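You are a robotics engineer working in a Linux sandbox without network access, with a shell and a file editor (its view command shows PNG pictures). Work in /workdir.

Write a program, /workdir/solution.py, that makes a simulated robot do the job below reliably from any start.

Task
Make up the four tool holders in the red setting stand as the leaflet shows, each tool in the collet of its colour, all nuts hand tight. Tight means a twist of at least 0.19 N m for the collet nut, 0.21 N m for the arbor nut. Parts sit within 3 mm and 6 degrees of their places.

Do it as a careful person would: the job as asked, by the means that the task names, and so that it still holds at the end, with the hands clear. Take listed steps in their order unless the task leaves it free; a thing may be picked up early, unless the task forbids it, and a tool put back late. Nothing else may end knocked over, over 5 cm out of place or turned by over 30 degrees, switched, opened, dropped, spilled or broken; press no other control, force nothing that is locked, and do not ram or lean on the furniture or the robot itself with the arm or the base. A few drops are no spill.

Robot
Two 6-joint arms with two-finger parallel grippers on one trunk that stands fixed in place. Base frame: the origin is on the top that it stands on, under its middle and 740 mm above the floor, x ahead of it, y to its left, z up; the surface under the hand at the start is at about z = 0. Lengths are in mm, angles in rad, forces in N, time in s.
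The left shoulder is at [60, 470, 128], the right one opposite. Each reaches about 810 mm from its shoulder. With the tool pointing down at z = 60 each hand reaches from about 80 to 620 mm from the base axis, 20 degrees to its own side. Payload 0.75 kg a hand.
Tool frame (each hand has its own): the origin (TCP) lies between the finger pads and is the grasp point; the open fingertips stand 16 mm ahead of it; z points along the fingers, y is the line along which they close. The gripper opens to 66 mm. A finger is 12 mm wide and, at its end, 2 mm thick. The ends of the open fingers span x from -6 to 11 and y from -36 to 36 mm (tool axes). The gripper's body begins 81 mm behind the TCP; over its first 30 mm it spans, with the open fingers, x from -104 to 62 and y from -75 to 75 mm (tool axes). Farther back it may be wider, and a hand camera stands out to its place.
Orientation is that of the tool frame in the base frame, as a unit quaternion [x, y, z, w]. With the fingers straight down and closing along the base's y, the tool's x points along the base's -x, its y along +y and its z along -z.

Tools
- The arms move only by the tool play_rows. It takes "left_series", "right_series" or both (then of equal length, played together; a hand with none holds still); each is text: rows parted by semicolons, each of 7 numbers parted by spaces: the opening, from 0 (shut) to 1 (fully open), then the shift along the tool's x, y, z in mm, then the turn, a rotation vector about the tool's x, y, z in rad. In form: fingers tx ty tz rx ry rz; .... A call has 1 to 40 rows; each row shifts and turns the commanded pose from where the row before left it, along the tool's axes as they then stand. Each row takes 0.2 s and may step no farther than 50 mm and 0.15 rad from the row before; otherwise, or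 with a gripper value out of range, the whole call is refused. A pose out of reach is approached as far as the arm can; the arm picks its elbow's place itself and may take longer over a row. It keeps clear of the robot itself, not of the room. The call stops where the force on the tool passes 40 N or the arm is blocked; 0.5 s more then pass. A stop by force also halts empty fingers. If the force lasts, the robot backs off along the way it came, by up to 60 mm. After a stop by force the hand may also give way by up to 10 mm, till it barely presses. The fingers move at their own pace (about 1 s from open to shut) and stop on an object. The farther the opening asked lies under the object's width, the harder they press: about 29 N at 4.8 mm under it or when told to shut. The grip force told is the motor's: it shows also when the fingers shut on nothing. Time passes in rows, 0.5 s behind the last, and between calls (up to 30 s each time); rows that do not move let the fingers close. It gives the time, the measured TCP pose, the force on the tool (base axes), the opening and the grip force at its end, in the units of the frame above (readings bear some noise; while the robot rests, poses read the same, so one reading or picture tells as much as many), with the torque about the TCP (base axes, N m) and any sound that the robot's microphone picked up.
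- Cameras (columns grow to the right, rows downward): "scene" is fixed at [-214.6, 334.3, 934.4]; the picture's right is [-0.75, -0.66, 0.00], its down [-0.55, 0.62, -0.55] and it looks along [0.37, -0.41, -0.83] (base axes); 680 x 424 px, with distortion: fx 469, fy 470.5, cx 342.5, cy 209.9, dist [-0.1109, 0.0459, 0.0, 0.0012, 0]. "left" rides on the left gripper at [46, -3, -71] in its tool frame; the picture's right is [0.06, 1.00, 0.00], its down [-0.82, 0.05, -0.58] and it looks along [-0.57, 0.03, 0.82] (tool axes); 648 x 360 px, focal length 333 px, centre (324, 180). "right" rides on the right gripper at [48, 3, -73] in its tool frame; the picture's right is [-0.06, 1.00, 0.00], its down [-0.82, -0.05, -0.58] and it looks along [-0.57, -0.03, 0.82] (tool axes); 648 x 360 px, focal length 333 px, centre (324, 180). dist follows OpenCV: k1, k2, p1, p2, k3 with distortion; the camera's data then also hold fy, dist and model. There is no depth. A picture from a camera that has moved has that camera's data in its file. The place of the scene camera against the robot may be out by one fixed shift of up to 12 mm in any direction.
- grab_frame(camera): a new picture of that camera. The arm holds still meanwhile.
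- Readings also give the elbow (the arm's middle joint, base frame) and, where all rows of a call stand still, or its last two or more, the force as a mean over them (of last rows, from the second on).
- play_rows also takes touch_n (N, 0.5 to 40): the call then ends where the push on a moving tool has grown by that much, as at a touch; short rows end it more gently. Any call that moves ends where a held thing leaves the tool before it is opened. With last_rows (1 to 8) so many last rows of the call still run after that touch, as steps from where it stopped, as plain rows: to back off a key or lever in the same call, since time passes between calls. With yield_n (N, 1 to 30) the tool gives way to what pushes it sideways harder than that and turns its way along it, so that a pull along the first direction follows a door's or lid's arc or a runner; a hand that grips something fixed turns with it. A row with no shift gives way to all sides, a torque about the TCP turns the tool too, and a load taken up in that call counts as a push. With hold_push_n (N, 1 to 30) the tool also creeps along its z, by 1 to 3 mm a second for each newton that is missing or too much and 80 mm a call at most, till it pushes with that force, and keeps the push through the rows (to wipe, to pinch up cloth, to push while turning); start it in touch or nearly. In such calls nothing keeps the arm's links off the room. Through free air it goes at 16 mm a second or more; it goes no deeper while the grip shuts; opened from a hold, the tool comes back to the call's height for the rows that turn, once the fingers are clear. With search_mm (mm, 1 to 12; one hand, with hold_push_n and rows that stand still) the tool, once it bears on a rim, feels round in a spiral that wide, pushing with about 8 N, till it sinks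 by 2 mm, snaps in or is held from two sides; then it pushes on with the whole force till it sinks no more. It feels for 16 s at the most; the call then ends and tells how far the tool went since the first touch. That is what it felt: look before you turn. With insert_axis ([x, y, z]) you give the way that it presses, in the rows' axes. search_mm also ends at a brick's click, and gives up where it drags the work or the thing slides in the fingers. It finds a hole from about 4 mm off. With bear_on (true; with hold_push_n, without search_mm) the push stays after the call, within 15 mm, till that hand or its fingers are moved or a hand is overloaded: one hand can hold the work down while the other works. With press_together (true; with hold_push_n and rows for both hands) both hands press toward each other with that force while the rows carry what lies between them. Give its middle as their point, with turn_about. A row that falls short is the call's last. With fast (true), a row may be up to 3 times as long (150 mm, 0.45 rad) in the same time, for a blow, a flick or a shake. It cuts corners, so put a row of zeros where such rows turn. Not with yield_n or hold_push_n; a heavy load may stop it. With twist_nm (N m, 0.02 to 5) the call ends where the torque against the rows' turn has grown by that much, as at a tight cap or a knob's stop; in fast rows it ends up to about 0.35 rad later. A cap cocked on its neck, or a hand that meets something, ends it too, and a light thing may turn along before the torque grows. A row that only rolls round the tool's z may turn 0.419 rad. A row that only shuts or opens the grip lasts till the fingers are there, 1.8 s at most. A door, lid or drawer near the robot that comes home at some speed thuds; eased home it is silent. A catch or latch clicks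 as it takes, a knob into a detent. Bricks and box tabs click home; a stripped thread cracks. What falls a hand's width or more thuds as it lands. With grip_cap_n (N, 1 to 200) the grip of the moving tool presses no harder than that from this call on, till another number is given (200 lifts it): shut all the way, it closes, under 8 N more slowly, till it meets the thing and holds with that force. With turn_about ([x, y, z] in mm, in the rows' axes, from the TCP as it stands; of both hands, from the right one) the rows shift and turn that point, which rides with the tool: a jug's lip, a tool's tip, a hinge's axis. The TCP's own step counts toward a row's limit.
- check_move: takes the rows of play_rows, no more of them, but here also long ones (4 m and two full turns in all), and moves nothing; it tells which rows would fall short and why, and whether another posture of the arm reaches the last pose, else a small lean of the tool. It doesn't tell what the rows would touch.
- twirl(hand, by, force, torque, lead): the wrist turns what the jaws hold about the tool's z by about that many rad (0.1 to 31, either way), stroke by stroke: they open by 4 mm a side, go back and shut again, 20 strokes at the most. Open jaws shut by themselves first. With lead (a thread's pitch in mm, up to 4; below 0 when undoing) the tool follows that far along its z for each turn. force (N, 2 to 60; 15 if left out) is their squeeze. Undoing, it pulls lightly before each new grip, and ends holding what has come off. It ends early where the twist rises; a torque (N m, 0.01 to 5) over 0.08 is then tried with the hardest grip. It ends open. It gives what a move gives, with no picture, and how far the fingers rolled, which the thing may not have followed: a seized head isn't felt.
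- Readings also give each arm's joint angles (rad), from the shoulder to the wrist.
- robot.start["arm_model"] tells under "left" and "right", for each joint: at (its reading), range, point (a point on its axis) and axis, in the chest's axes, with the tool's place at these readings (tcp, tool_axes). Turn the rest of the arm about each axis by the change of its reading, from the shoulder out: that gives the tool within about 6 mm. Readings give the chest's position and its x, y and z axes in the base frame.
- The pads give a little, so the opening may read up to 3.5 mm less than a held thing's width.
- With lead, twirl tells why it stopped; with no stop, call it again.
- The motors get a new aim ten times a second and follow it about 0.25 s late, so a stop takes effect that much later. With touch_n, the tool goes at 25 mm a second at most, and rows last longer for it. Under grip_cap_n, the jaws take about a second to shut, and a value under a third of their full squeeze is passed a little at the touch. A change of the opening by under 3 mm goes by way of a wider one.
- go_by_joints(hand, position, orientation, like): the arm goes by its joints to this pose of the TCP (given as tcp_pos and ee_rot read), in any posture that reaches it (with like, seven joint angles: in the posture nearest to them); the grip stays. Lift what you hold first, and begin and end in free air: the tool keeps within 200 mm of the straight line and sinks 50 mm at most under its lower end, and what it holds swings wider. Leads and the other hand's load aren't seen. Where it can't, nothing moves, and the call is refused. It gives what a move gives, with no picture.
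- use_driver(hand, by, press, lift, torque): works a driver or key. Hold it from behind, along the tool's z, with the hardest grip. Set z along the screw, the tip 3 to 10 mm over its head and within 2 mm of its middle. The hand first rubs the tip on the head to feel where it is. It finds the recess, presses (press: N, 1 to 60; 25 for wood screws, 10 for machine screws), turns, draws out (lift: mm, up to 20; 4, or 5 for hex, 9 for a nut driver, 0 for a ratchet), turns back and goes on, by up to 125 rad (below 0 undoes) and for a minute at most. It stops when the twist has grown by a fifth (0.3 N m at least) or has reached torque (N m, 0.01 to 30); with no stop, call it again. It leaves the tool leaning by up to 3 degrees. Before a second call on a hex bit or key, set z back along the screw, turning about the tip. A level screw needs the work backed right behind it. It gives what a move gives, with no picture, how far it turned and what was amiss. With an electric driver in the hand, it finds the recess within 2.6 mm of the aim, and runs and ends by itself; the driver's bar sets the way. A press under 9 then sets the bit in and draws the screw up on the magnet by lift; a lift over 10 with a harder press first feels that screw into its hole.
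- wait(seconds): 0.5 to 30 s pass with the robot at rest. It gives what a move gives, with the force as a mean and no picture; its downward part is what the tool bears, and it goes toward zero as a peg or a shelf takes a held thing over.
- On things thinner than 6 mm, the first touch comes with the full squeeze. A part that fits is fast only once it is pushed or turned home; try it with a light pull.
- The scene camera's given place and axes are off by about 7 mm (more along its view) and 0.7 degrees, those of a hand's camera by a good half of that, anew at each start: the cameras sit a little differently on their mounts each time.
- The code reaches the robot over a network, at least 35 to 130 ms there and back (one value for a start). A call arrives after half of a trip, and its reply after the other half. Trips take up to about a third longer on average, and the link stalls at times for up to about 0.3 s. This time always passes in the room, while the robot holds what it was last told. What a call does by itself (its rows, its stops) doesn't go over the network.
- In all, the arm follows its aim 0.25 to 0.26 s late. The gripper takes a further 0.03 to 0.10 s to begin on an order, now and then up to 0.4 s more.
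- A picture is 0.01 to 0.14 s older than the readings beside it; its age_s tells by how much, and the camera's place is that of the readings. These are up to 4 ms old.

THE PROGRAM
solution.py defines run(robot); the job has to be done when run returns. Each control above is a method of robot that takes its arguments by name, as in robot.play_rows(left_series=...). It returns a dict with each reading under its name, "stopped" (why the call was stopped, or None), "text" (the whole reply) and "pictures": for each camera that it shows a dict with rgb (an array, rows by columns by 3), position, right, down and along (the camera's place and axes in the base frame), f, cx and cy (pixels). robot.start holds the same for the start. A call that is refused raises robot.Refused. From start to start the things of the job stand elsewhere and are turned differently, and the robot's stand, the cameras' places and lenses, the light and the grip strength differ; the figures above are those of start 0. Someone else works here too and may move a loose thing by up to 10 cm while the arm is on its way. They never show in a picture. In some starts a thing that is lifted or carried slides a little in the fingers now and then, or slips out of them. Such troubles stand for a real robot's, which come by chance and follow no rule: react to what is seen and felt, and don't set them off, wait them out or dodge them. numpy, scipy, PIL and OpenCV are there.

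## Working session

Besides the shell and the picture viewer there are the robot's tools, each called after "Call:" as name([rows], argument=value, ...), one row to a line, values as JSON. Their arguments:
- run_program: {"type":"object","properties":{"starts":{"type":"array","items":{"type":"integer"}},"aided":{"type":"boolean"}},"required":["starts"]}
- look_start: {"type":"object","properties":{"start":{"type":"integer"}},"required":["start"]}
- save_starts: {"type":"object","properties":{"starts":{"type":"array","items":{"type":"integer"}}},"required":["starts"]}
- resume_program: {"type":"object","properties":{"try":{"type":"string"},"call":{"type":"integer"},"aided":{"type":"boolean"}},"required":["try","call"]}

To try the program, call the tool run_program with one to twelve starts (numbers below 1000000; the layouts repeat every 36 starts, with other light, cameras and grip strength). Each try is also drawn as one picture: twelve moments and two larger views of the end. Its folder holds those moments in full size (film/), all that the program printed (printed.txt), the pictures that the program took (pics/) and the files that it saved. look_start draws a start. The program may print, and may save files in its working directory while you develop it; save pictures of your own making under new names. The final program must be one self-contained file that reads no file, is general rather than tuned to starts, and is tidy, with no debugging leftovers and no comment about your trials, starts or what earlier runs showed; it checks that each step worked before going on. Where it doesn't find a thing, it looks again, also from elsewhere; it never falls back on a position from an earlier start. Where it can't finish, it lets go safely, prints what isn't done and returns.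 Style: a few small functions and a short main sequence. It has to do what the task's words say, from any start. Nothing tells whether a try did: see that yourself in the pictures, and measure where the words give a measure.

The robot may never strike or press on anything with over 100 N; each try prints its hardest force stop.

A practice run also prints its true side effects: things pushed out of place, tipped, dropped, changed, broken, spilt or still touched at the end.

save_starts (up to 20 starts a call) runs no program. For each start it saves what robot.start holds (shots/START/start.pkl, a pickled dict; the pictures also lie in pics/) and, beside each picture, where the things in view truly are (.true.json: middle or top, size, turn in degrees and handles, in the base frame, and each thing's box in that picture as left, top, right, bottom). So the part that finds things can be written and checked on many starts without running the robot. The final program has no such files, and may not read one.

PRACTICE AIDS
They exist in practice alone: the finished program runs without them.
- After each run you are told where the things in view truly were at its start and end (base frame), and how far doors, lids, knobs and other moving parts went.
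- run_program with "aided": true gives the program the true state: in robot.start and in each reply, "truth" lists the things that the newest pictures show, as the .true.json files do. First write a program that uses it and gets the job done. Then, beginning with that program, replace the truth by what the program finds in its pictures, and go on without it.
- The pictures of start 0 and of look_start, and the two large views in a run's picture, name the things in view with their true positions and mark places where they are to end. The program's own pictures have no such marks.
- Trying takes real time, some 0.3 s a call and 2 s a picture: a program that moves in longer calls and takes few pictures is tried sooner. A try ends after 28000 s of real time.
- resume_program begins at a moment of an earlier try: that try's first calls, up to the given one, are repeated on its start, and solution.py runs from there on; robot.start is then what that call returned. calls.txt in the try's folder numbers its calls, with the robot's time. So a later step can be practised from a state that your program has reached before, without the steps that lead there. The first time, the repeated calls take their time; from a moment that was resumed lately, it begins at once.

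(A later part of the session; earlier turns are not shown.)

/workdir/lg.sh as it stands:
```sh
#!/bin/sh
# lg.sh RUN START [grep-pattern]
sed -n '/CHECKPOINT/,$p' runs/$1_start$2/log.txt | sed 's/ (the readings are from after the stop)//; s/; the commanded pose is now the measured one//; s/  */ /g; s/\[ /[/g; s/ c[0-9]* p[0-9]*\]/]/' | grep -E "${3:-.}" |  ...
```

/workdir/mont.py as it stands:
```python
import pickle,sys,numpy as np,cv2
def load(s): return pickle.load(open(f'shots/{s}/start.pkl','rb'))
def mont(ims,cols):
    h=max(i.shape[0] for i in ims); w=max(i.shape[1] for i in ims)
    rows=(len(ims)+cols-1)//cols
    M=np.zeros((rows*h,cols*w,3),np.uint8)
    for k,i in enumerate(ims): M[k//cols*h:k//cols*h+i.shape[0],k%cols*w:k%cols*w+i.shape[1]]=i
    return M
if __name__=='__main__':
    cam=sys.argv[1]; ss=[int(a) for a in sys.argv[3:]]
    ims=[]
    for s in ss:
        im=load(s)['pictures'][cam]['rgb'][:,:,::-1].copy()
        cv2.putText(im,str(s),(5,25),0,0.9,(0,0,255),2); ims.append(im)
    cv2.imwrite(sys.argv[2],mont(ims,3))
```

```bash
cd /workdir && ./lg.sh 033 78 . 190 | sed -n '/^\[504.2/,/^\[590/p'; python t62.py 033_start78:62,63 2>&1 | tail -1; grep -n "found chuck 0.45\|SHOVE" runs/033_start78/log.txt | head -3 | cut -c1-120; cat t62.py
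```

```text
[504.2] found chuck 0.45 [428.74 240.44 23.04] [-0.1 -1. 0.01]
[516.9] look chuck pic [74] match 0.44 [0.15 0.23 -0.74] at [428.21 233.45 22.28] [-0.09 -1. -0. ]
[516.9] TRUE collet chuck [438.0, 235.0, 23.0] yaw -6.0 tilt 90 [-8.0, 53.0]
[516.9] SHOVE chuck left cost 10.4 [-82.88 -16.45 0. ] tool [414.88 300.43 46.15] [0.39 0. -0.92]
[522.6] settle 1 [-0.61 -0.83 0.63]
[529.6] TRUE collet chuck [438.0, 235.0, 23.0] yaw -6.0 tilt 90 [-8.0, 53.0]
[535.9] SEARCH chuck
[543.7] follow up chuck 0.43 [426.92 222.94 22.27]
[554.9] found chuck 0.43 [429.18 240.4 22.71] [-0.1 -1. 0. ]
[564.6] look chuck pic [80] match 0.45 [-0.55 0.63 -0.29] at [427.96 233.81 22.42] [-0.09 -1. -0. ]
[564.6] TRUE collet chuck [438.0, 235.0, 23.0] yaw -6.0 tilt 90 [-8.0, 53.0]
[564.6] SHOVE chuck left cost 7.1 [-73.1 -42.37 0. ] tool [404.86 287.27 47.44] [0.1 0. -1. ]
[574.9] settle 1 [0.25 0.4 -0.56]
[581.8] TRUE collet chuck [438.0, 235.0, 23.0] yaw -6.0 tilt 90 [-8.0, 53.0]
[589.5] SEARCH chuck
[598.1] follow up chuck 0.38 [427.25 222.81 23.04]
[603.3] found chuck 0.38 [429.75 240.59 21.44] [-0.09 -1. -0.02]
[612.5] look chuck pic [87] match 0.36 [-0.86 0.83 1.77] at [428.31 234.2 22.95] [-0.08 -1. -0.04]
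[612.5] TRUE collet chuck [438.0, 235.0, 23.0] yaw -6.0 tilt 90 [-8.0, 53.0]
[612.5] SHOVE chuck left cost 17.8 [-70.18 -47.05 0. ] tool [430.74 306.02 47.42] [0.39 0. -0.92]
[619.3] settle 1 [0.92 -0.17 0.72]
[626.4] TRUE collet chuck [438.0, 235.0, 23.0] yaw -6.0 tilt 90 [-8.0, 53.0]
[634.1] SEARCH chuck
[642.4] follow up chuck 0.36 [423.32 217.87 24.81]
[652.7] found chuck 0.47 [429.47 240.7 21.08] [-0.09 -1. 0. ]
[661.8] look chuck pic [93] match 0.44 [-0.13 0.12 1.75] at [428.73 233.6 22.67] [-0.08 -1. -0.02]
[661.8] TRUE collet chuck [438.0, 235.0, 23.0] yaw -6.0 tilt 90 [-8.0, 53.0]
[661.8] SHOVE chuck left cost 17.9 [-69.15 -48.57 0. ] tool [431.23 305.32 46.9 ] [0.39 0. -0.92]
[668.2] settle 1 [-0.3 0.71 -0.53]
[675.2] TRUE collet chuck [438.0, 235.0, 23.0] yaw -6.0 tilt 90 [-8.0, 53.0]
[683.4] SEARCH chuck
[690.8] follow up chuck 0.38 [426.17 226.07 27.98]
[699.0] found chuck 0.40 [428.93 239.7 22.46] [-0.1 -1. 0. ]
[708.4] look chuck pic [99] match 0.40 [-0.38 1.18 0.45] at [427.89 233.66 22.73] [-0.09 -1. -0.02]
[708.4] TRUE collet chuck [438.0, 235.0, 23.0] yaw -6.0 tilt 90 [-8.0, 53.0]
[708.4] SHOVE chuck left cost 16.6 [-77.26 -34.21 0. ] tool [431.77 305.03 47.01] [0.39 0. -0.92]
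[720.3] settle 1 [0.97 0.08 0.11]
[727.5] TRUE collet chuck [438.0, 235.0, 23.0] yaw -6.0 tilt 90 [-8.0, 53.0]
[734.1] SEARCH chuck
[743.5] follow up chuck 0.51 [425.5 221.99 22.04]
[749.8] found chuck 0.42 [428.57 240.3 22.63] [-0.1 -1. 0.01]
[758.3] look chuck pic [105] match 0.33 [0.85 -1.29 -0.55] at [428.65 231.81 22.24] [-0.11 -0.99 0.02]
[758.3] TRUE collet chuck [438.0, 235.0, 23.0] yaw -6.0 tilt 90 [-8.0, 53.0]
[758.3] SHOVE chuck left cost 9.4 [-82.83 -16.69 0. ] tool [415.3 298.45 45.85] [0.39 0. -0.92]
[769.6] settle 1 [-0.3 0.45 -0.77]
[776.6] TRUE collet chuck [438.0, 235.0, 23.0] yaw -6.0 tilt 90 [-8.0, 53.0]
[783.5] SEARCH chuck
[790.7] follow up chuck 0.51 [426. 222.67 21.41]
[800.4] found chuck 0.43 [428.37 240.42 23.34] [-0.09 -1. -0. ]
[810.8] look chuck pic [111] match 0.40 [0.24 0.11 -0.19] at [427.93 233.31 23.09] [-0.09 -1. -0.01]
[810.8] TRUE collet chuck [438.0, 235.0, 23.0] yaw -6.0 tilt 90 [-8.0, 53.0]
[810.8] SHOVE chuck left cost 8.0 [-79.64 -28.24 0. ] tool [411.76 295.51 48.26] [0.1 0. -1. ]
[821.2] settle 1 [-0.95 0.47 -0.81]
[828.1] TRUE collet chuck [438.0, 235.0, 23.0] yaw -6.0 tilt 90 [-8.0, 53.0]
[835.8] SEARCH chuck
[844.7] follow up chuck 0.40 [427.62 223.25 22.56]
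[855.3] found chuck 0.41 [429.09 240.36 22.33] [-0.1 -1. 0. ]
[868.7] look chuck pic [117] match 0.37 [0.56 0.26 0.12] at [428.95 233.4 22.46] [-0.1 -1. 0. ]
[868.7] TRUE collet chuck [438.0, 235.0, 23.0] yaw -6.0 tilt 90 [-8.0, 53.0]
[868.7] SHOVE chuck left cost 7.1 [-73.83 -41.1 0. ] tool [406.43 287.68 47.48] [0.1 0. -1. ]
[879.0] settle 1 [-0.43 -0.48 -2.29]
[885.9] TRUE collet chuck [438.0, 235.0, 23.0] yaw -6.0 tilt 90 [-8.0, 53.0]
[893.6] SEARCH chuck
[901.7] follow up chuck 0.37 [426.46 223.21 21.5 ]
[913.6] found chuck 0.45 [428.37 241.12 22.87] [-0.1 -1. 0. ]
[925.6] look chuck pic [123] match 0.40 [-0.02 -0.67 -0.65] at [427.65 233.23 22.25] [-0.1 -1. 0. ]
[925.6] TRUE collet chuck [438.0, 235.0, 23.0] yaw -6.0 tilt 90 [-8.0, 53.0]
[925.6] SHOVE chuck left cost 9.4 [-79.04 -29.86 0. ] tool [412.2 296.11 47.23] [-0. -0.1 -1. ]
[932.4] settle 1 [0.7 -0.11 -1.4 ]
[939.7] TRUE collet chuck [438.0, 235.0, 23.0] yaw -6.0 tilt 90 [-8.0, 53.0]
[946.7] SEARCH chuck
[954.8] follow up chuck 0.47 [427.02 223.11 22.28]
[970.9] follow up chuck 0.14 [266.88 327.06 22.76]
[1009.9] follow up chuck 0.15 [340.38 396.24 39.07]
[1071.5] follow up chuck 0.18 [368.97 -300.21 50.23]
[1169.9] follow up chuck 0.09 [279.62 406.8 22.69]
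[1187.6] SEARCH chuck
[1196.1] follow up chuck 0.44 [425.72 222.34 21.86]
[1203.2] found chuck 0.41 [429.21 241.03 22.16] [-0.1 -1. 0. ]
[1211.4] look chuck pic [176] match 0.38 [0.08 -1.23 0.79] at [428.6 232.58 22.98] [-0.1 -1. 0. ]
[1211.4] TRUE collet chuck [438.0, 235.0, 23.0] yaw -6.0 tilt 90 [-8.0, 53.0]
[1211.4] SHOVE chuck left cost 7.3 [-76.84 -35.15 0. ] tool [408.75 290.83 47.97] [0.1 0. -1. ]
[1221.2] settle 1 [0.16 -0.24 -2.62]
[1228.2] TRUE collet chuck [438.0, 235.0, 23.0] yaw -6.0 tilt 90 [-8.0, 53.0]
[1235.9] SEARCH chuck
[1245.0] follow up chuck 0.40 [427.34 223.58 22.5 ]
[1255.8] found chuck 0.42 [429.09 240.76 22.17] [-0.1 -1. 0. ]
[1265.8] look chuck pic [182] match 0.42 [-0.54 0.15 0.08] at [427.87 233.69 22.25] [-0.09 -1. 0. ]
[1265.8] TRUE collet chuck [438.0, 235.0, 23.0] yaw -6.0 tilt 90 [-8.0, 53.0]
[1265.8] SHOVE chuck left cost 7.9 [-70.91 -45.96 0. ] tool [405.13 286. 47.27] [-0. -0.1 -1. ]
[1276.1] settle 1 [0.76 -0.37 -2.67]
[1283.1] TRUE collet chuck [438.0, 235.0, 23.0] yaw -6.0 tilt 90 [-8.0, 53.0]
[1290.4] SEARCH chuck
[1297.1] follow up chuck 0.21 [422. 228.03 25.69]
[1308.8] found chuck 0.43 [429.73 240.41 22.17] [-0.09 -1. -0. ]
[1315.1] look chuck pic [188] match 0.47 [-1.12 -0.8 0.06] at [427.92 232.39 22.25] [-0.1 -1. 0. ]
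[1315.1] TRUE collet chuck [438.0, 235.0, 23.0] yaw -6.0 tilt 90 [-8.0, 53.0]
[1315.1] SHOVE chuck left cost 7.2 [-76.64 -35.58 0. ] tool [407.86 290.38 47.25] [0.1 0. -1. ]
[1323.5] settle 2 [-0.4 -0.51 -0.75]
[1330.5] TRUE collet chuck [438.0, 235.0, 23.0] yaw -6.0 tilt 90 [-8.0, 53.0]
[1338.2] SEARCH chuck
[1349.2] follow up chuck 0.42 [427.53 222.62 22.5 ]
[1359.8] found chuck 0.44 [429.1 240.37 23.32] [-0.1 -0.99 -0.01]
[1371.5] look chuck pic [194] match 0.41 [-1.08 0.41 -0.63] at [427.36 233.57 22.65] [-0.09 -1. -0.01]
[1371.5] TRUE collet chuck [438.0, 235.0, 23.0] yaw -6.0 tilt 90 [-8.0, 53.0]
[1371.5] SHOVE chuck left cost 7.7 [-74.27 -40.3 0. ] tool [405.04 288.58 47.77] [0.1 0. -1. ]
[1379.6] settle 1 [0.15 -0.59 -3.23]
[1386.6] TRUE collet chuck [438.0, 235.0, 23.0] yaw -6.0 tilt 90 [-8.0, 53.0]
[1393.9] SEARCH chuck
[1400.9] follow up chuck 0.37 [426.47 226.84 27.71]
[1409.0] found chuck 0.39 [428.79 240.61 22.93] [-0.1 -1. 0.01]
[1417.1] look chuck pic [200] match 0.44 [-0.26 -0.2 -0.4 ] at [427.81 233.2 22.5 ] [-0.1 -1. -0. ]
[1417.1] TRUE collet chuck [438.0, 235.0, 23.0] yaw -6.0 tilt 90 [-8.0, 53.0]
[1417.1] SHOVE chuck left cost 6.8 [-74.84 -39.22 0. ] tool [406.16 288.68 47.59] [0.1 0. -1. ]
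[1425.4] settle 2 [1.08 0.68 -2.17]
[1432.5] TRUE collet chuck [438.0, 235.0, 23.0] yaw -6.0 tilt 90 [-8.0, 53.0]
[1440.1] SEARCH chuck
[1448.5] follow up chuck 0.45 [426.59 224.32 21.19]
[1458.2] found chuck 0.43 [429.1 239.94 22.52] [-0.1 -1. 0. ]
[1473.2] look chuck pic [206] match 0.42 [-0.16 0.34 0.23] at [428.25 233.07 22.75] [-0.1 -1. -0. ]
[1473.2] TRUE collet chuck [438.0, 235.0, 23.0] yaw -6.0 tilt 90 [-8.0, 53.0]
[1473.2] SHOVE chuck left cost 6.6 [-60.09 -59.41 0. ] tool [402.37 272.83 47.77] [0.07 -0.07 -1. ]
[1482.6] settle 1 [-0.73 0.38 -3.01]
[1489.6] TRUE collet chuck [438.0, 235.0, 23.0] yaw -6.0 tilt 90 [-8.0, 53.0]
[1498.0] SEARCH chuck
[1504.6] follow up chuck 0.48 [426.73 223.18 22.37]
[1511.7] found chuck 0.41 [428.54 241.55 23.15] [-0.11 -0.99 0.01]
[1519.8] look chuck pic [212] match 0.40 [0.12 -0.24 -0.52] at [428.03 234.09 22.53] [-0.09 -1. -0.01]
[1519.8] TRUE collet chuck [438.0, 235.0, 23.0] yaw -6.0 tilt 90 [-8.0, 53.0]
[1519.8] SHOVE chuck left cost 15.3 [-80.55 -25.52 0. ] tool [430.61 304.67 46.62] [0.39 0. -0.92]
[1526.2] settle 1 [0.95 -0.75 -0.21]
[1533.3] TRUE collet chuck [438.0, 235.0, 23.0] yaw -6.0 tilt 90 [-8.0, 53.0]
[1539.9] SEARCH chuck
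[1549.0] follow up chuck 0.42 [426.93 223.79 21.2 ]
[1558.7] found chuck 0.42 [428.71 241. 23. ] [-0.09 -1. -0. ]
[1568.8] look chuck pic [218] match 0.45 [0.57 -0.55 -0.39] at [428.64 233.23 22.51] [-0.09 -1. -0.01]
[1568.8] TRUE collet chuck [438.0, 235.0, 23.0] yaw -6.0 tilt 90 [-8.0, 53.0]
[1568.8] SHOVE chuck left cost 15.9 [-79.93 -27.4 0. ] tool [431.17 303.85 46.59] [0.39 0. -0.92]
[1574.7] settle 1 [0.57 -0.96 -0.17]
[1581.6] TRUE collet chuck [438.0, 235.0, 23.0] yaw -6.0 tilt 90 [-8.0, 53.0]
[1588.5] SEARCH chuck
[1596.3] follow up chuck 0.38 [426.23 225.81 27.47]
[1604.3] found chuck 0.39 [428.55 240.59 22.52] [-0.1 -1. 0.01]
[1611.8] look chuck pic [224] match 0.44 [0.61 -0.47 0.1 ] at [428.46 232.9 22.64] [-0.1 -1. 0. ]
[1611.8] TRUE collet chuck [438.0, 235.0, 23.0] yaw -6.0 tilt 90 [-8.0, 53.0]
[1611.8] SHOVE chuck left cost 7.2 [-76.65 -35.56 0. ] tool [408.41 290.9 47.63] [0.1 0. -1. ]
[1621.4] settle 3 [-0.63 0.62 -0.7 ]
[1628.3] TRUE collet chuck [438.0, 235.0, 23.0] yaw -6.0 tilt 90 [-8.0, 53.0]
[1635.9] SEARCH chuck
[1645.4] follow up chuck 0.40 [427.07 222.99 22.22]
[1655.8] found chuck 0.41 [429.25 241.11 22.69] [-0.1 -1. 0. ]
[1666.9] look chuck pic [230] match 0.41 [-0.37 0.3 -0.07] at [428.24 234.19 22.57] [-0.09 -1. -0.01]
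[1666.9] TRUE collet chuck [438.0, 235.0, 23.0] yaw -6.0 tilt 90 [-8.0, 53.0]
[1666.9] SHOVE chuck left cost 7.6 [-78.38 -31.56 0. ] tool [410.12 294.75 47.72] [0.1 0. -1. ]
[1679.0] settle 3 [1.32 0.89 1.33]
[1686.1] TRUE collet chuck [438.0, 235.0, 23.0] yaw -6.0 tilt 90 [-8.0, 53.0]
[1693.8] SEARCH chuck
[1701.8] follow up chuck 0.40 [427.18 223.5 22.41]
[1712.2] found chuck 0.40 [428.96 240.57 21.77] [-0.1 -0.99 0.01]
[1724.5] look chuck pic [236] match 0.42 [-0.81 0.19 0.65] at [427.51 233.54 22.38] [-0.09 -1. -0.01]
[1724.5] TRUE collet chuck [438.0, 235.0, 23.0] yaw -6.0 tilt 90 [-8.0, 53.0]
[1724.5] SHOVE chuck left cost 7.2 [-72.43 -43.52 0. ] tool [403.87 286.29 47.51] [0.1 0. -1. ]
[1736.8] settle 3 [-0.33 0.47 0.05]
[1743.8] TRUE collet chuck [438.0, 235.0, 23.0] yaw -6.0 tilt 90 [-8.0, 53.0]
[1751.3] SEARCH chuck
[1757.9] follow up chuck 0.41 [427.12 223.07 21.79]
[1767.6] found chuck 0.43 [428.67 240.07 22.97] [-0.1 -1. 0. ]
[1777.9] look chuck pic [242] match 0.41 [0.07 0.36 -0.37] at [428.05 233.21 22.61] [-0.09 -1. 0. ]
[1777.9] TRUE collet chuck [438.0, 235.0, 23.0] yaw -6.0 tilt 90 [-8.0, 53.0]
[1777.9] SHOVE chuck left cost 7.7 [-76.25 -36.41 0. ] tool [402.91 290.75 46.43] [0.39 0. -0.92]
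[1788.2] settle 1 [1.24 0.38 -0.91]
[1795.5] TRUE collet chuck [438.0, 235.0, 23.0] yaw -6.0 tilt 90 [-8.0, 53.0]
[1799.7] SEARCH chuck
[1804.7] follow up chuck 0.45 [426.89 222.82 22.54]
[1814.7] found chuck 0.35 [429.05 241.36 23.05] [-0.1 -1. -0. ]
[1821.5] look chuck pic [248] match 0.36 [-1.46 -0.7 -0.21] at [426.84 233.45 22.68] [-0.1 -0.99 -0.02]
[1821.5] TRUE collet chuck [438.0, 235.0, 23.0] yaw -6.0 tilt 90 [-8.0, 53.0]
[1821.5] SHOVE chuck left cost 14.2 [-62.88 56.45 0. ] tool [433.4 167.68 46.9 ] [0.28 -0.28 -0.92]
[1833.7] settle 3 [0.27 0.21 0.06]
[1840.6] TRUE collet chuck [415.0, 263.0, 22.0] yaw 170.0 tilt 90 [0.0, 43.0]
[1848.7] found chuck 0.49 [405.41 267.91 21.44] [-0.84 -0.55 -0.01]
[1858.0] look chuck pic [251] match 0.45 [-0.43 -0.63 0.77] at [398.87 263.38 22.25] [-0.84 -0.54 0.01]
[1858.0] TRUE collet chuck [415.0, 263.0, 22.0] yaw 170.0 tilt 90 [0.0, 43.0]
[1858.0] PLAN chuck cost 5.7 take 3.7 from [404.98 267.28 22.21] to [236.28 209.04 99. ] [0. 0. 1.]
[1862.4] look chuck pic [252] match 0.53 [-0.23 -0.35 0.02] at [398.64 263.04 22.25] [-0.84 -0.54 0. ]
[1862.4] look chuck pic [251, 252] match 0.49 [0.02 -0.03 0.02] at [398.89 263.35 22.25] [-0.84 -0.54 0. ]
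[1866.5] settle 3 [-0.73 0.03 0.06]
[1867.9] settle 1 [0.28 -0.63 2.25]
[1869.4] gripped chuck left h 10 tilt -50 gap 45.0
[1871.2] load chuck pic 253 share 0.47 gap 45.0 [-0.25 -1.42 -0.35 -0.22 -0.11 1.82]
[1871.2] believed [407.25 267.49 76.28] tilt 91.3
[1871.2] TRUE collet chuck [416.0, 263.0, 76.0] yaw -11.0 tilt 90 [54.0, 97.0]
[1882.5] load chuck pic 254 share 0.57 gap 45.0 [-0.18 0.51 -0.21 0.01 0.12 0.28]
[1882.5] believed [236.57 207.16 158.94] tilt 0.8
[1882.5] TRUE collet chuck [245.0, 205.0, 160.0] yaw -164.0 tilt 2 [96.0, 224.0]
[1882.5] target share 0.72 [0.49 -0.11 0.01]
[1883.7] settle 1 [-0.97 0.51 -3.04]
[1885.0] settle 1 [-0.11 -0.71 -2.19]
[1885.0] load chuck pic 255 share 0.59 gap 45.0 [-0.08 0.06 -0.08 -0. 0.06 0.05]
[1885.0] believed [236.74 207.62 129.54] tilt 0.4
[1885.0] TRUE collet chuck [246.0, 207.0, 131.0] yaw -165.0 tilt 1 [67.0, 194.0]
[1888.0] settle 2 [0.38 1.17 -1.42]
[1888.0] put at [0.87 1.18 -1.4 ]
[1888.0] TRUE collet chuck [246.0, 209.0, 91.0] yaw -165.0 tilt 1 [28.0, 155.0]
[1889.8] let go [1.61 0.37 1.15]
[1900.9] look chuck pic [256] match 0.63 [0.05 0.45 -1.14] at [236.34 209.63 89.86] [0. 0.02 1. ]
[1900.9] look chuck pic [256] match 0.63 [0.05 0.45 -1.14] at [236.34 209.63 89.86] [0. 0.02 1. ]
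[1904.7] settle 2 [0.24 -0.51 -1.77]
[1906.1] settle 1 [-0.06 0.09 -0.8 ]
[1907.1] gripped chuck left h 44 tilt 0 gap 31.5
[1912.8] CALL play_rows ['twist_nm', 'hold_push_n'] stopped stopped in row 20 (left hand): the torque grew by the amount asked | F[0.7, 0.8, -2.8] T[-0.01, -0.04, -0.01] gap 31.1
[1914.7] keyed, released [-0.05 1.16 40.86]
[1919.0] look chuck pic [257] match 0.54 [0.56 -1.09 -0.37] at [237.04 208.37 83.63] [0.02 -0. 1. ]
[1919.0] TRUE collet chuck [245.0, 208.0, 77.0] yaw 90.0 tilt 0 [14.0, 140.0]
[1919.0] SEAT chuck [0.77 -0.67 -0.37] tilt 1.3
[1919.0] DONE chuck 0
[1922.2] look yellow collet pic [258] match 0.62 [0.12 0.84 0.04] at [342.66 -2.84 -0.47] [-0. 0. 1.]
[1922.2] TRUE yellow collet [348.0, -6.0, 17.0] yaw 19.0 tilt 0 [0.0, 34.0]
[1922.2] PLAN yellow collet cost 0.1 take 0.1 from [342.63 -2.83 16.43] to [236.28 209.04 125. ] [0. 0. 1.]
[1924.4] look yellow collet pic [259] match 0.68 [0.14 -0.76 0.6 ] at [342.82 -3.62 0.14] [-0. 0. 1.]
[1924.4] look yellow collet pic [258, 259] match 0.65 [0.43 -0.67 -0.01] at [343.11 -3.52 -0.47] [-0. 0. 1.]
[1929.5] settle 4 [-0.21 0.4 -2.29]
[1935.4] settle 6 [-0.76 0.54 -0.21]
[1936.4] gripped yellow collet left h 31 tilt 0 gap 23.6
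[1938.2] wider 0.42 -> 0.42
[1938.2] load yellow collet pic 260 share 0.42 gap 23.6 [-0.06 -0.1 0. 1.53 0.16 -0.99]
[1938.2] believed [341.55 -3.27 71.25] tilt 0.0
[1938.2] TRUE yellow collet [347.0, -6.0, 71.0] yaw 19.0 tilt 0 [54.0, 88.0]
< truncated lines 229-475 >
...19.0, 240.0] yaw 64.0 tilt 1 [229.0, 252.0]
[2406.6] target share 0.45 [0.23 0.4 0.1 ]
[2408.7] settle 2 [0.51 0.33 -1.15]
[2410.9] settle 1 [0.15 0.06 1.13]
[2412.2] slid to 0 [-0. -0.41 -0.32]
[2412.2] put at [0.23 -0.01 -0.22]
[2412.2] TRUE collet nut [245.0, 122.0, 148.0] yaw 50.0 tilt 0 [137.0, 160.0]
[2418.6] stroke, wound 0.77 False [-0.1 -2.14 18.5 ] gap 42.0
[2420.4] released [0.44 -2.76 19.76]
[2420.4] TRUE collet nut [245.0, 122.0, 147.0] yaw 134.0 tilt 0 [136.0, 158.0]
[2425.4] settle 2 [-0.36 0.08 1.2 ]
[2427.1] gripped collet nut left h 20 tilt 0 gap 42.0
[2434.2] stroke, wound 1.65 False [0.2 -1.02 19.16] gap 41.1
[2435.9] released [0.99 -1.68 20.4 ]
[2435.9] TRUE collet nut [245.0, 122.0, 146.0] yaw 180.0 tilt 0 [135.0, 157.0]
[2441.8] settle 3 [-0.03 0.71 -0.21]
[2443.3] gripped collet nut left h 20 tilt 0 gap 41.8
[2450.3] stroke, wound 2.54 False [-1.74 0.23 16.38] gap 41.7
[2452.1] released [-1.74 0.23 17.71]
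[2452.1] TRUE collet nut [245.0, 123.0, 144.0] yaw -142.0 tilt 0 [133.0, 155.0]
[2457.3] settle 2 [0.19 0.29 0.25]
[2459.0] gripped collet nut left h 20 tilt 0 gap 42.4
[2466.0] stroke, wound 3.42 False [-0.3 0.38 18.98] gap 42.4
[2467.7] released [-0.76 1.27 20.31]
[2467.7] TRUE collet nut [245.0, 123.0, 143.0] yaw -101.0 tilt 0 [132.0, 154.0]
[2472.8] settle 2 [0.62 -0.12 -0.28]
[2474.3] gripped collet nut left h 20 tilt 0 gap 41.0
[2479.7] CALL play_rows ['twist_nm'] stopped stopped in row 20 (left hand): the torque grew by the amount asked | F[-0.1, 0.2, 0.2] T[0.03, 0.04, -0.35] gap 40.9
[2479.7] stroke, wound 4.00 True [0.12 0.86 20.4 ] gap 40.9
[2481.6] released [0.06 0.97 21.55]
[2481.6] TRUE collet nut [245.0, 123.0, 142.0] yaw 55.0 tilt 0 [131.0, 153.0]
[2485.1] settle 1 [-0.59 -0.74 -0.29]
[2486.7] gripped collet nut left h 20 tilt 0 gap 40.9
[2490.7] tighten [0. 0.08 0.37 0.42 0.63] gap 40.7
[2492.4] TRUE collet nut [245.0, 122.0, 142.0] yaw 48.0 tilt 0 [131.0, 153.0]
[2500.1] look collet nut pic [306] match 0.51 [-0.45 1.03 -0.04] at [237.24 125.55 130.96] [0.01 -0.01 1. ]
[2500.1] TRUE collet nut [245.0, 122.0, 142.0] yaw 48.0 tilt 0 [131.0, 153.0]
[2500.1] SEAT collet nut [-0.28 1.51 -0.04] tilt 0.5
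[2500.1] DONE collet nut 1
[2507.6] look collet nut pic [307] match 0.64 [-0.59 -0.44 -0.38] at [318.54 -182.19 23.75] [-0. 0. 1.]
[2507.6] TRUE collet nut [321.0, -186.0, 35.0] yaw 92.0 tilt 0 [24.0, 46.0]
[2507.6] PLAN collet nut cost 2.0 take 0.0 from [318.52 -182.19 34.55] to [238.77 39.05 137. ] [0. 0. 1.]
[2509.5] look collet nut pic [308] match 0.60 [-0.53 -0.92 -0.01] at [318.01 -183.11 23.74] [-0. 0. 1.]
[2509.5] look collet nut pic [307, 308] match 0.61 [-0.7 -1.02 0.8 ] at [317.81 -183.23 24.55] [0. 0. 1.]
[2511.8] settle 1 [-0.31 -0.34 -0.12]
[2513.2] settle 1 [-0.3 -0.6 -1.11]
[2514.9] gripped collet nut right h 20 tilt 0 gap 40.9
[2516.7] load collet nut pic 309 share 0.61 gap 40.9 [-0.02 -0.01 0. -0.66 0.13 0.16]
[2516.7] believed [320.66 -181.94 90.69] tilt 0.3
[2516.7] TRUE collet nut [324.0, -185.0, 91.0] yaw 91.0 tilt 0 [80.0, 102.0]
[2523.0] load collet nut pic 310 share 0.59 gap 41.1 [0.09 0.14 0. -1.04 -0.07 2.18]
[2523.0] believed [236.09 35.45 219.79] tilt 5.4
[2523.0] TRUE collet nut [245.0, 34.0, 221.0] yaw -111.0 tilt 7 [207.0, 235.0]
[2523.0] target share 0.58 [-0.1 -0.04 0.1 ]
[2525.3] settle 2 [0.39 0.68 0.08]
[2528.9] settle 3 [0.22 0.21 -0.42]
[2529.9] slid to 0 [-1.01 -0.03 0.65]
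[2529.9] put at [-1.1 -0.05 0.75]
[2529.9] TRUE collet nut [245.0, 38.0, 150.0] yaw -89.0 tilt 1 [138.0, 161.0]
[2536.9] stroke, wound 0.88 False [0.55 1.12 18.15] gap 40.8
[2538.7] released [-0.9 0.27 21.36]
[2538.7] TRUE collet nut [245.0, 38.0, 147.0] yaw -46.0 tilt 0 [136.0, 158.0]
[2545.8] settle 4 [0.7 0.23 -0.72]
[2547.4] gripped collet nut right h 20 tilt 0 gap 42.2
[2554.4] stroke, wound 1.77 False [-0.39 -0.8 18.89] gap 42.2
[2557.0] released [-0.61 -0.23 19.63]
[2557.0] TRUE collet nut [245.0, 37.0, 146.0] yaw -6.0 tilt 0 [135.0, 157.0]
[2563.8] settle 4 [-0.8 -0.17 -0.27]
[2565.5] gripped collet nut right h 20 tilt 0 gap 41.4
[2572.7] stroke, wound 2.66 False [-0.79 -0.31 18.77] gap 41.4
[2574.6] released [0.24 0.22 19.81]
[2574.6] TRUE collet nut [245.0, 37.0, 144.0] yaw 38.0 tilt 0 [133.0, 155.0]
[2582.2] settle 5 [0.6 -0.05 0.21]
[2583.7] gripped collet nut right h 20 tilt 0 gap 41.6
[2590.7] stroke, wound 3.54 False [-0.62 -0.27 18.99] gap 41.6
[2592.4] released [-1.06 0.1 20.32]
[2592.4] TRUE collet nut [245.0, 37.0, 143.0] yaw 78.0 tilt 0 [132.0, 154.0]
[2597.5] settle 2 [-0.41 0.76 0.9 ]
[2599.0] gripped collet nut right h 20 tilt 0 gap 42.3
[2603.7] CALL play_rows ['twist_nm'] stopped stopped in row 16 (right hand): the torque grew by the amount asked | F[-0.6, -1.3, -2.5] T[0.09, -0.07, -0.11] gap 42.3
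[2603.7] stroke, wound 4.00 True [-0.23 -0.34 19.44] gap 42.3
[2605.4] released [-0.23 -0.34 20.13]
[2605.4] TRUE collet nut [245.0, 37.0, 142.0] yaw -88.0 tilt 0 [131.0, 153.0]
[2608.5] settle 1 [0.1 0.6 0.13]
[2610.2] gripped collet nut right h 20 tilt 0 gap 40.8
[2618.2] tighten [0. 0.09 0.09 0.11 0.11 0.09 0.07 0.45 0.61] gap 41.0
[2620.4] TRUE collet nut [245.0, 38.0, 142.0] yaw -102.0 tilt 0 [131.0, 153.0]
[2627.6] look collet nut pic [311] match 0.59 [-1.23 0.63 0.11] at [237.6 39.54 131.12] [-0.02 0.01 1. ]
[2627.6] TRUE collet nut [245.0, 38.0, 142.0] yaw -102.0 tilt 0 [131.0, 153.0]
[2627.6] SEAT collet nut [-1.16 0.48 0.12] tilt 1.0
[2627.6] DONE collet nut 2
[2631.2] look spacer pic [312] match 0.52 [0.17 0.02 -0.23] at [231.94 -170.77 24.04] [-0. 0. 1.]
[2631.2] TRUE spacer sleeve [234.0, -172.0, 32.0] yaw -92.0 tilt 0 [24.0, 40.0]
[2631.2] PLAN spacer cost 0.0 take 0.0 from [231.94 -170.77 31.99] to [240.01 -45.94 118. ] [0. 0. 1.]
[2636.9] look spacer pic [313] match 0.66 [-1.08 -0.23 -0.3 ] at [230.87 -171. 23.75] [-0. 0. 1.]
[2636.9] look spacer pic [312, 313] match 0.60 [-1.09 -0.11 -0.46] at [230.87 -170.87 23.58] [-0. -0. 1.]
[2639.4] settle 1 [0.28 0.47 -1.23]
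[2640.6] settle 1 [0.4 0.04 -0.08]
[2641.6] gripped spacer right h 19 tilt 0 gap 28.2
[2643.4] load spacer pic 314 share 0.65 gap 28.2 [0.02 0.01 -0. -0.86 -0.03 0.61]
[2643.4] believed [230.73 -170.1 85.05] tilt 0.1
[2643.4] TRUE spacer sleeve [234.0, -172.0, 87.0] yaw -92.0 tilt 0 [79.0, 95.0]
[2646.2] load spacer pic 315 share 0.64 gap 28.4 [-0.01 -0. -0. -0.11 -0.03 0.18]
[2646.2] believed [240.1 -46.26 185.01] tilt 0.3
[2646.2] TRUE spacer sleeve [246.0, -48.0, 187.0] yaw -68.0 tilt 0 [179.0, 195.0]
[2646.2] target share 0.44 [-0.44 -0.31 -0.13]
[2648.2] settle 2 [-0.71 -0.08 -0.15]
[2649.4] slid to 43 [-0.38 0.2 43.65]
[2650.7] slid to 34 [0.58 0.22 33.74]
[2652.0] slid to 24 [-0.45 1.27 25.14]
[2653.2] slid to 15 [-0.25 0.52 16.18]
[2654.5] slid to 6 [-0.39 0.18 7.85]
[2655.5] slid to 0 [-0.14 0.78 1.56]
[2655.5] put at [-0.57 0.47 1.43]
[2655.5] TRUE spacer sleeve [245.0, -48.0, 129.0] yaw -68.0 tilt 0 [120.0, 137.0]
[2657.3] let go [-0.18 0.67 1.1 ]
[2662.0] look spacer pic [316] match 0.59 [-0.65 0.82 -1.13] at [239.37 -45.14 116.87] [-0. 0. 1.]
[2662.0] TRUE spacer sleeve [245.0, -48.0, 126.0] yaw -69.0 tilt 0 [118.0, 134.0]
[2662.0] SEAT spacer [-0.64 0.79 -1.13] tilt 0.2
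[2662.0] DONE spacer 3
[2664.8] look brush pic [317] match 0.64 [-0.8 -0.41 -0.28] at [229.6 -240.39 23.53] [0. 0. 1.]
[2664.8] TRUE deburring brush [232.0, -242.0, 31.0] yaw -92.0 tilt 0 [24.0, 38.0]
[2664.8] PLAN brush cost 0.0 take 0.0 from [229.6 -240.38 30.63] to [240.01 -45.94 134. ] [0. 0. 1.]
[2666.7] look brush pic [318] match 0.60 [0.25 -0.47 0.03] at [229.84 -240.87 23.56] [0. 0. 1.]
[2666.7] look brush pic [317, 318] match 0.62 [0.03 -0.38 0.11] at [229.62 -240.78 23.64] [0. 0. 1.]
[2669.0] settle 1 [0.53 -0.37 0.18]
[2670.2] settle 1 [0.89 -0.34 -0.65]
[2671.7] gripped brush right h 19 tilt 0 gap 54.5
[2673.6] load brush pic 319 share 0.63 gap 54.5 [0.01 0. 0. 0.22 -0.09 0.91]
[2673.6] believed [230.23 -239.59 85.7 ] tilt 0.2
[2673.6] TRUE deburring brush [233.0, -241.0, 87.0] yaw -92.0 tilt 0 [80.0, 94.0]
[2676.1] load brush pic 320 share 0.70 gap 53.3 [0.03 -0.02 -0. -1.74 -0.1 -0.08]
[2676.1] believed [241.52 -46.11 184.98] tilt 0.1
[2676.1] TRUE deburring brush [248.0, -47.0, 186.0] yaw -72.0 tilt 1 [178.0, 193.0]
[2676.1] target share 0.41 [-0.07 -0.94 -0.01]
[2681.6] settle 6 [-0.21 -0.46 -0.69]
[2682.9] slid to 27 [-0.1 -0.18 26.7 ]
[2684.1] slid to 17 [0.1 0.28 18.31]
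[2685.4] slid to 8 [-0.39 0.37 12.05]
[2686.6] slid to 0 [-0.92 0.78 -0.1 ]
[2686.6] put at [-0.99 -0.14 -0.11]
[2686.6] TRUE deburring brush [245.0, -48.0, 141.0] yaw -72.0 tilt 1 [134.0, 149.0]
[2688.4] let go [-0.79 1.06 -0.1 ]
[2692.3] look brush pic [321] match 0.54 [-1.4 -0.4 -0.62] at [238.63 -46.35 133.38] [-0. 0. 1.]
[2692.3] TRUE deburring brush [245.0, -48.0, 141.0] yaw -72.0 tilt 0 [134.0, 148.0]
[2692.3] SEAT brush [-1.38 -0.42 -0.62] tilt 0.2
[2692.3] DONE brush 3
[2695.2] look washer pic [322] match 0.72 [-0.64 -0.19 -0.47] at [228.89 -313.52 23.55] [-0. 0. 1.]
[2695.2] TRUE brush washer [230.0, -315.0, 29.0] yaw -92.0 tilt 0 [24.0, 33.0]
[2695.2] PLAN washer cost 0.0 take 0.0 from [228.88 -313.52 28.05] to [240.01 -45.94 148. ] [0. 0. 1.]
[2696.8] look washer pic [323] match 0.73 [-0.32 -0.07 -0.03] at [228.57 -313.59 23.51] [-0. 0. 1.]
[2696.8] look washer pic [322, 323] match 0.74 [-0.21 -0.17 0.15] at [228.68 -313.69 23.7 ] [-0. 0. 1.]
[2699.3] settle 1 [0.22 -0.57 0.17]
[2700.3] settle 1 [-0.52 -0.61 -0.3 ]
[2701.8] gripped washer right h 18 tilt 0 gap 34.0
[2703.6] load washer pic 324 share 0.57 gap 34.0 [-0.01 -0.01 -0. -0.45 -0.01 0.32]
[2703.6] believed [229.75 -311.6 83.97] tilt 0.3
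[2703.6] TRUE brush washer [231.0, -313.0, 85.0] yaw -92.0 tilt 0 [81.0, 90.0]
[2706.4] CALL play_rows [] stopped stopped in row 9 (right hand): the held thing left the tool | F[3.5, 2.7, 0.9] T[0.12, 0.13, -0.03] gap 0.1
[2706.4] TROUBLE the right arm was stopped on its way
[2711.7] SEARCH washer
[2714.2] follow up washer 0.73 [261.95 -241.48 31.96]
[2722.3] found washer 0.72 [262.23 -242.22 27. ] [-0. 0. 1.]
[2726.4] look washer pic [328] match 0.65 [-0.16 -0.21 1.06] at [262.08 -242.44 23.57] [-0. 0. 1.]
[2726.4] TRUE brush washer [264.0, -244.0, 29.0] yaw -86.0 tilt 0 [24.0, 33.0]
[2726.4] PLAN washer cost 0.1 take 0.0 from [262.07 -242.43 28.07] to [240.01 -45.94 148. ] [0. 0. 1.]
[2730.6] look washer pic [329] match 0.75 [-0.07 0.43 0.01] at [262.01 -242. 23.58] [-0. 0. 1.]
[2730.6] look washer pic [328, 329] match 0.70 [-0.11 0.44 0.03] at [261.98 -242. 23.59] [-0. 0. 1.]
[2733.2] settle 1 [0.62 0.1 -1.56]
[2734.2] settle 1 [-0.04 -0.84 -1.17]
[2735.4] gripped washer right h 18 tilt 0 gap 33.9
[2737.3] load washer pic 330 share 0.58 gap 33.9 [0.01 -0.02 0. 0.09 0.04 0.29]
[2737.3] believed [262.82 -240.66 83.73] tilt 0.8
[2737.3] TRUE brush washer [265.0, -243.0, 84.0] yaw -87.0 tilt 1 [79.0, 89.0]
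[2740.1] wider 0.39 -> 0.49
[2740.1] load washer pic 331 share 0.39 gap 33.9 [-0.01 -0.02 0. 0.4 0.04 -1.48]
[2740.1] believed [239.44 -44.94 183.11] tilt 0.3
[2740.1] TRUE brush washer [246.0, -46.0, 183.0] yaw -116.0 tilt 1 [179.0, 188.0]
[2740.1] target share 0.35 [-1.31 -0.5 -0.5 ]
[2743.9] settle 3 [0.43 -0.66 0.73]
[2745.2] slid to 14 [0.05 0.09 14.27]
[2746.4] slid to 4 [-0.11 0.88 5.24]
[2747.4] slid to 0 [0.14 -0.16 0.42]
[2747.4] put at [-1.18 -0.65 -0.07]
[2747.4] TRUE brush washer [245.0, -48.0, 153.0] yaw -116.0 tilt 0 [148.0, 157.0]
[2749.4] let go [0.05 -0.29 1.02]
[2753.2] look washer pic [332] match 0.64 [-1.11 0.01 -2.17] at [238.9 -45.91 145.83] [0. -0. 1.]
[2753.2] TRUE brush washer [245.0, -48.0, 153.0] yaw -116.0 tilt 0 [148.0, 157.0]
[2753.2] SEAT washer [-1.11 0.03 -2.17] tilt 0.2
[2753.2] DONE washer 3
[2756.9] look arbor nut pic [333] match 0.67 [-0.8 -0.06 -0.08] at [227.35 -371.88 23.93] [0. -0. 1.]
[2756.9] PLAN arbor nut cost 0.1 take 0.0 from [227.35 -371.89 30.83] to [240.01 -45.94 165. ] [0. 0. 1.]
[2759.5] look arbor nut pic [334] match 0.60 [-0.06 -0.97 -0.19] at [227.29 -372.86 23.74] [0. 0. 1.]
[2759.5] look arbor nut pic [333, 334] match 0.64 [0.17 -0.87 -0.42] at [227.52 -372.76 23.5 ] [-0. 0. 1.]
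[2762.1] settle 1 [0.18 -0.12 1.21]
[2763.3] settle 1 [-0.65 -0.5 -0.6 ]
[2764.8] gripped arbor nut right h 20 tilt 0 gap 30.6
[2766.7] load arbor nut pic 335 share 0.65 gap 30.4 [-0.02 -0.02 -0. -0.19 0.15 1.07]
[2766.7] believed [229.65 -371.48 85.92] tilt 0.5
[2773.2] load arbor nut pic 336 share 0.77 gap 30.4 [0.01 -0.03 0. -0.17 -0.02 0.16]
[2773.2] believed [242.4 -46.77 196.47] tilt 0.3
[2773.2] target share 0.56 [-0.1 -0.46 -0.04]
[2775.3] settle 2 [-0.14 -0.24 -0.3 ]
[2776.4] slid to 0 [-0.82 0.53 1.8 ]
[2776.4] put at [-0.92 0.08 1.76]
[2783.0] stroke, wound 0.81 False [-0.96 0.3 19.21] gap 30.0
[2785.6] released [-1.16 1.04 20.39]
[2791.5] settle 3 [0.5 -0.76 -0.69]
[2792.5] gripped arbor nut right h 20 tilt 0 gap 30.9
[2799.5] stroke, wound 1.70 False [-0.01 0.08 17.21] gap 30.9
[2801.3] released [-0.01 0.08 18.54]
[2805.5] settle 1 [-0.3 0.43 -1.16]
[2806.5] gripped arbor nut right h 20 tilt 0 gap 30.3
[2813.5] stroke, wound 2.58 False [-1.12 -0.37 17.8 ] gap 30.2
[2815.3] released [-0.29 0.55 18.25]
[2820.3] settle 2 [0.09 0.33 -0.41]
[2821.3] gripped arbor nut right h 20 tilt 0 gap 30.1
[2828.4] stroke, wound 3.47 False [-0.54 1.2 17.49] gap 30.1
[2830.2] released [-0.76 1.71 18.23]
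[2835.4] settle 2 [-0.75 -0.33 0.23]
[2836.6] gripped arbor nut right h 20 tilt 0 gap 30.6
[2843.7] stroke, wound 4.36 False [-0.62 -0.03 19.55] gap 30.6
[2845.4] released [-0.97 -0.85 19.96]
[2849.6] settle 1 [0.23 0.46 0.64]
[2850.6] gripped arbor nut right h 20 tilt 0 gap 30.1
[2857.6] stroke, wound 5.25 False [-0.86 2.61 19.26] gap 30.1
[2859.4] released [-0.86 2.61 20.59]
[2863.7] settle 1 [-0.72 0.56 -0.61]
[2864.7] gripped arbor nut right h 20 tilt 0 gap 30.5
[2870.7] CALL play_rows ['twist_nm'] stopped stopped in row 23 (right hand): the torque grew by the amount asked | F[0.5, 2.8, 2.5] T[-0.09, 0.07, -0.22] gap 30.4
[2870.7] stroke, wound 5.92 True [-0.31 -0.31 18.43] gap 30.4
[2872.4] released [0. 0.43 18.57]
[2876.9] settle 2 [0.12 0.2 -0.48]
[2877.9] gripped arbor nut right h 20 tilt 0 gap 30.1
[2879.8] tighten [0. 0.13 0.51] gap 29.8
[2885.9] look arbor nut pic [337] match 0.69 [-0.18 0.49 -0.71] at [239.79 -45.96 156.29] [-0.01 0.01 1. ]
[2885.9] SEAT arbor nut [-0.22 -0.02 -0.71] tilt 0.6
[2885.9] DONE arbor nut 3
[2890.3] END cpu 590 rss 384
11:[ 156.9 c146 p33] found chuck 0.45 [130.19 223.85  21.94] [-0.73  0.68 -0.02]
185:[ 504.2 c438 p74] found chuck 0.45 [428.74 240.44  23.04] [-0.1  -1.    0.01]
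188:[ 516.9 c442 p75] SHOVE chuck left cost 10.4 [-82.88 -16.45   0.  ] tool [414.88 300.43  46.15] [ 0.39  0.   -0.92]
import sys,cv2
from mont import mont
ims=[]
for spec in sys.argv[1:]:
    run,ns=spec.split(':')
    for n in map(int,ns.split(',')):
        im=cv2.imread('runs/%s/v/%03d.png'%(run,n)); cv2.putText(im,'%s %d'%(run[9:],n),(5,25),0,0.8,(0,0,255),2); ims.append(im)
cv2.imwrite('tmp/a.png',mont(ims,3 if len(ims)>4 else 2))
```

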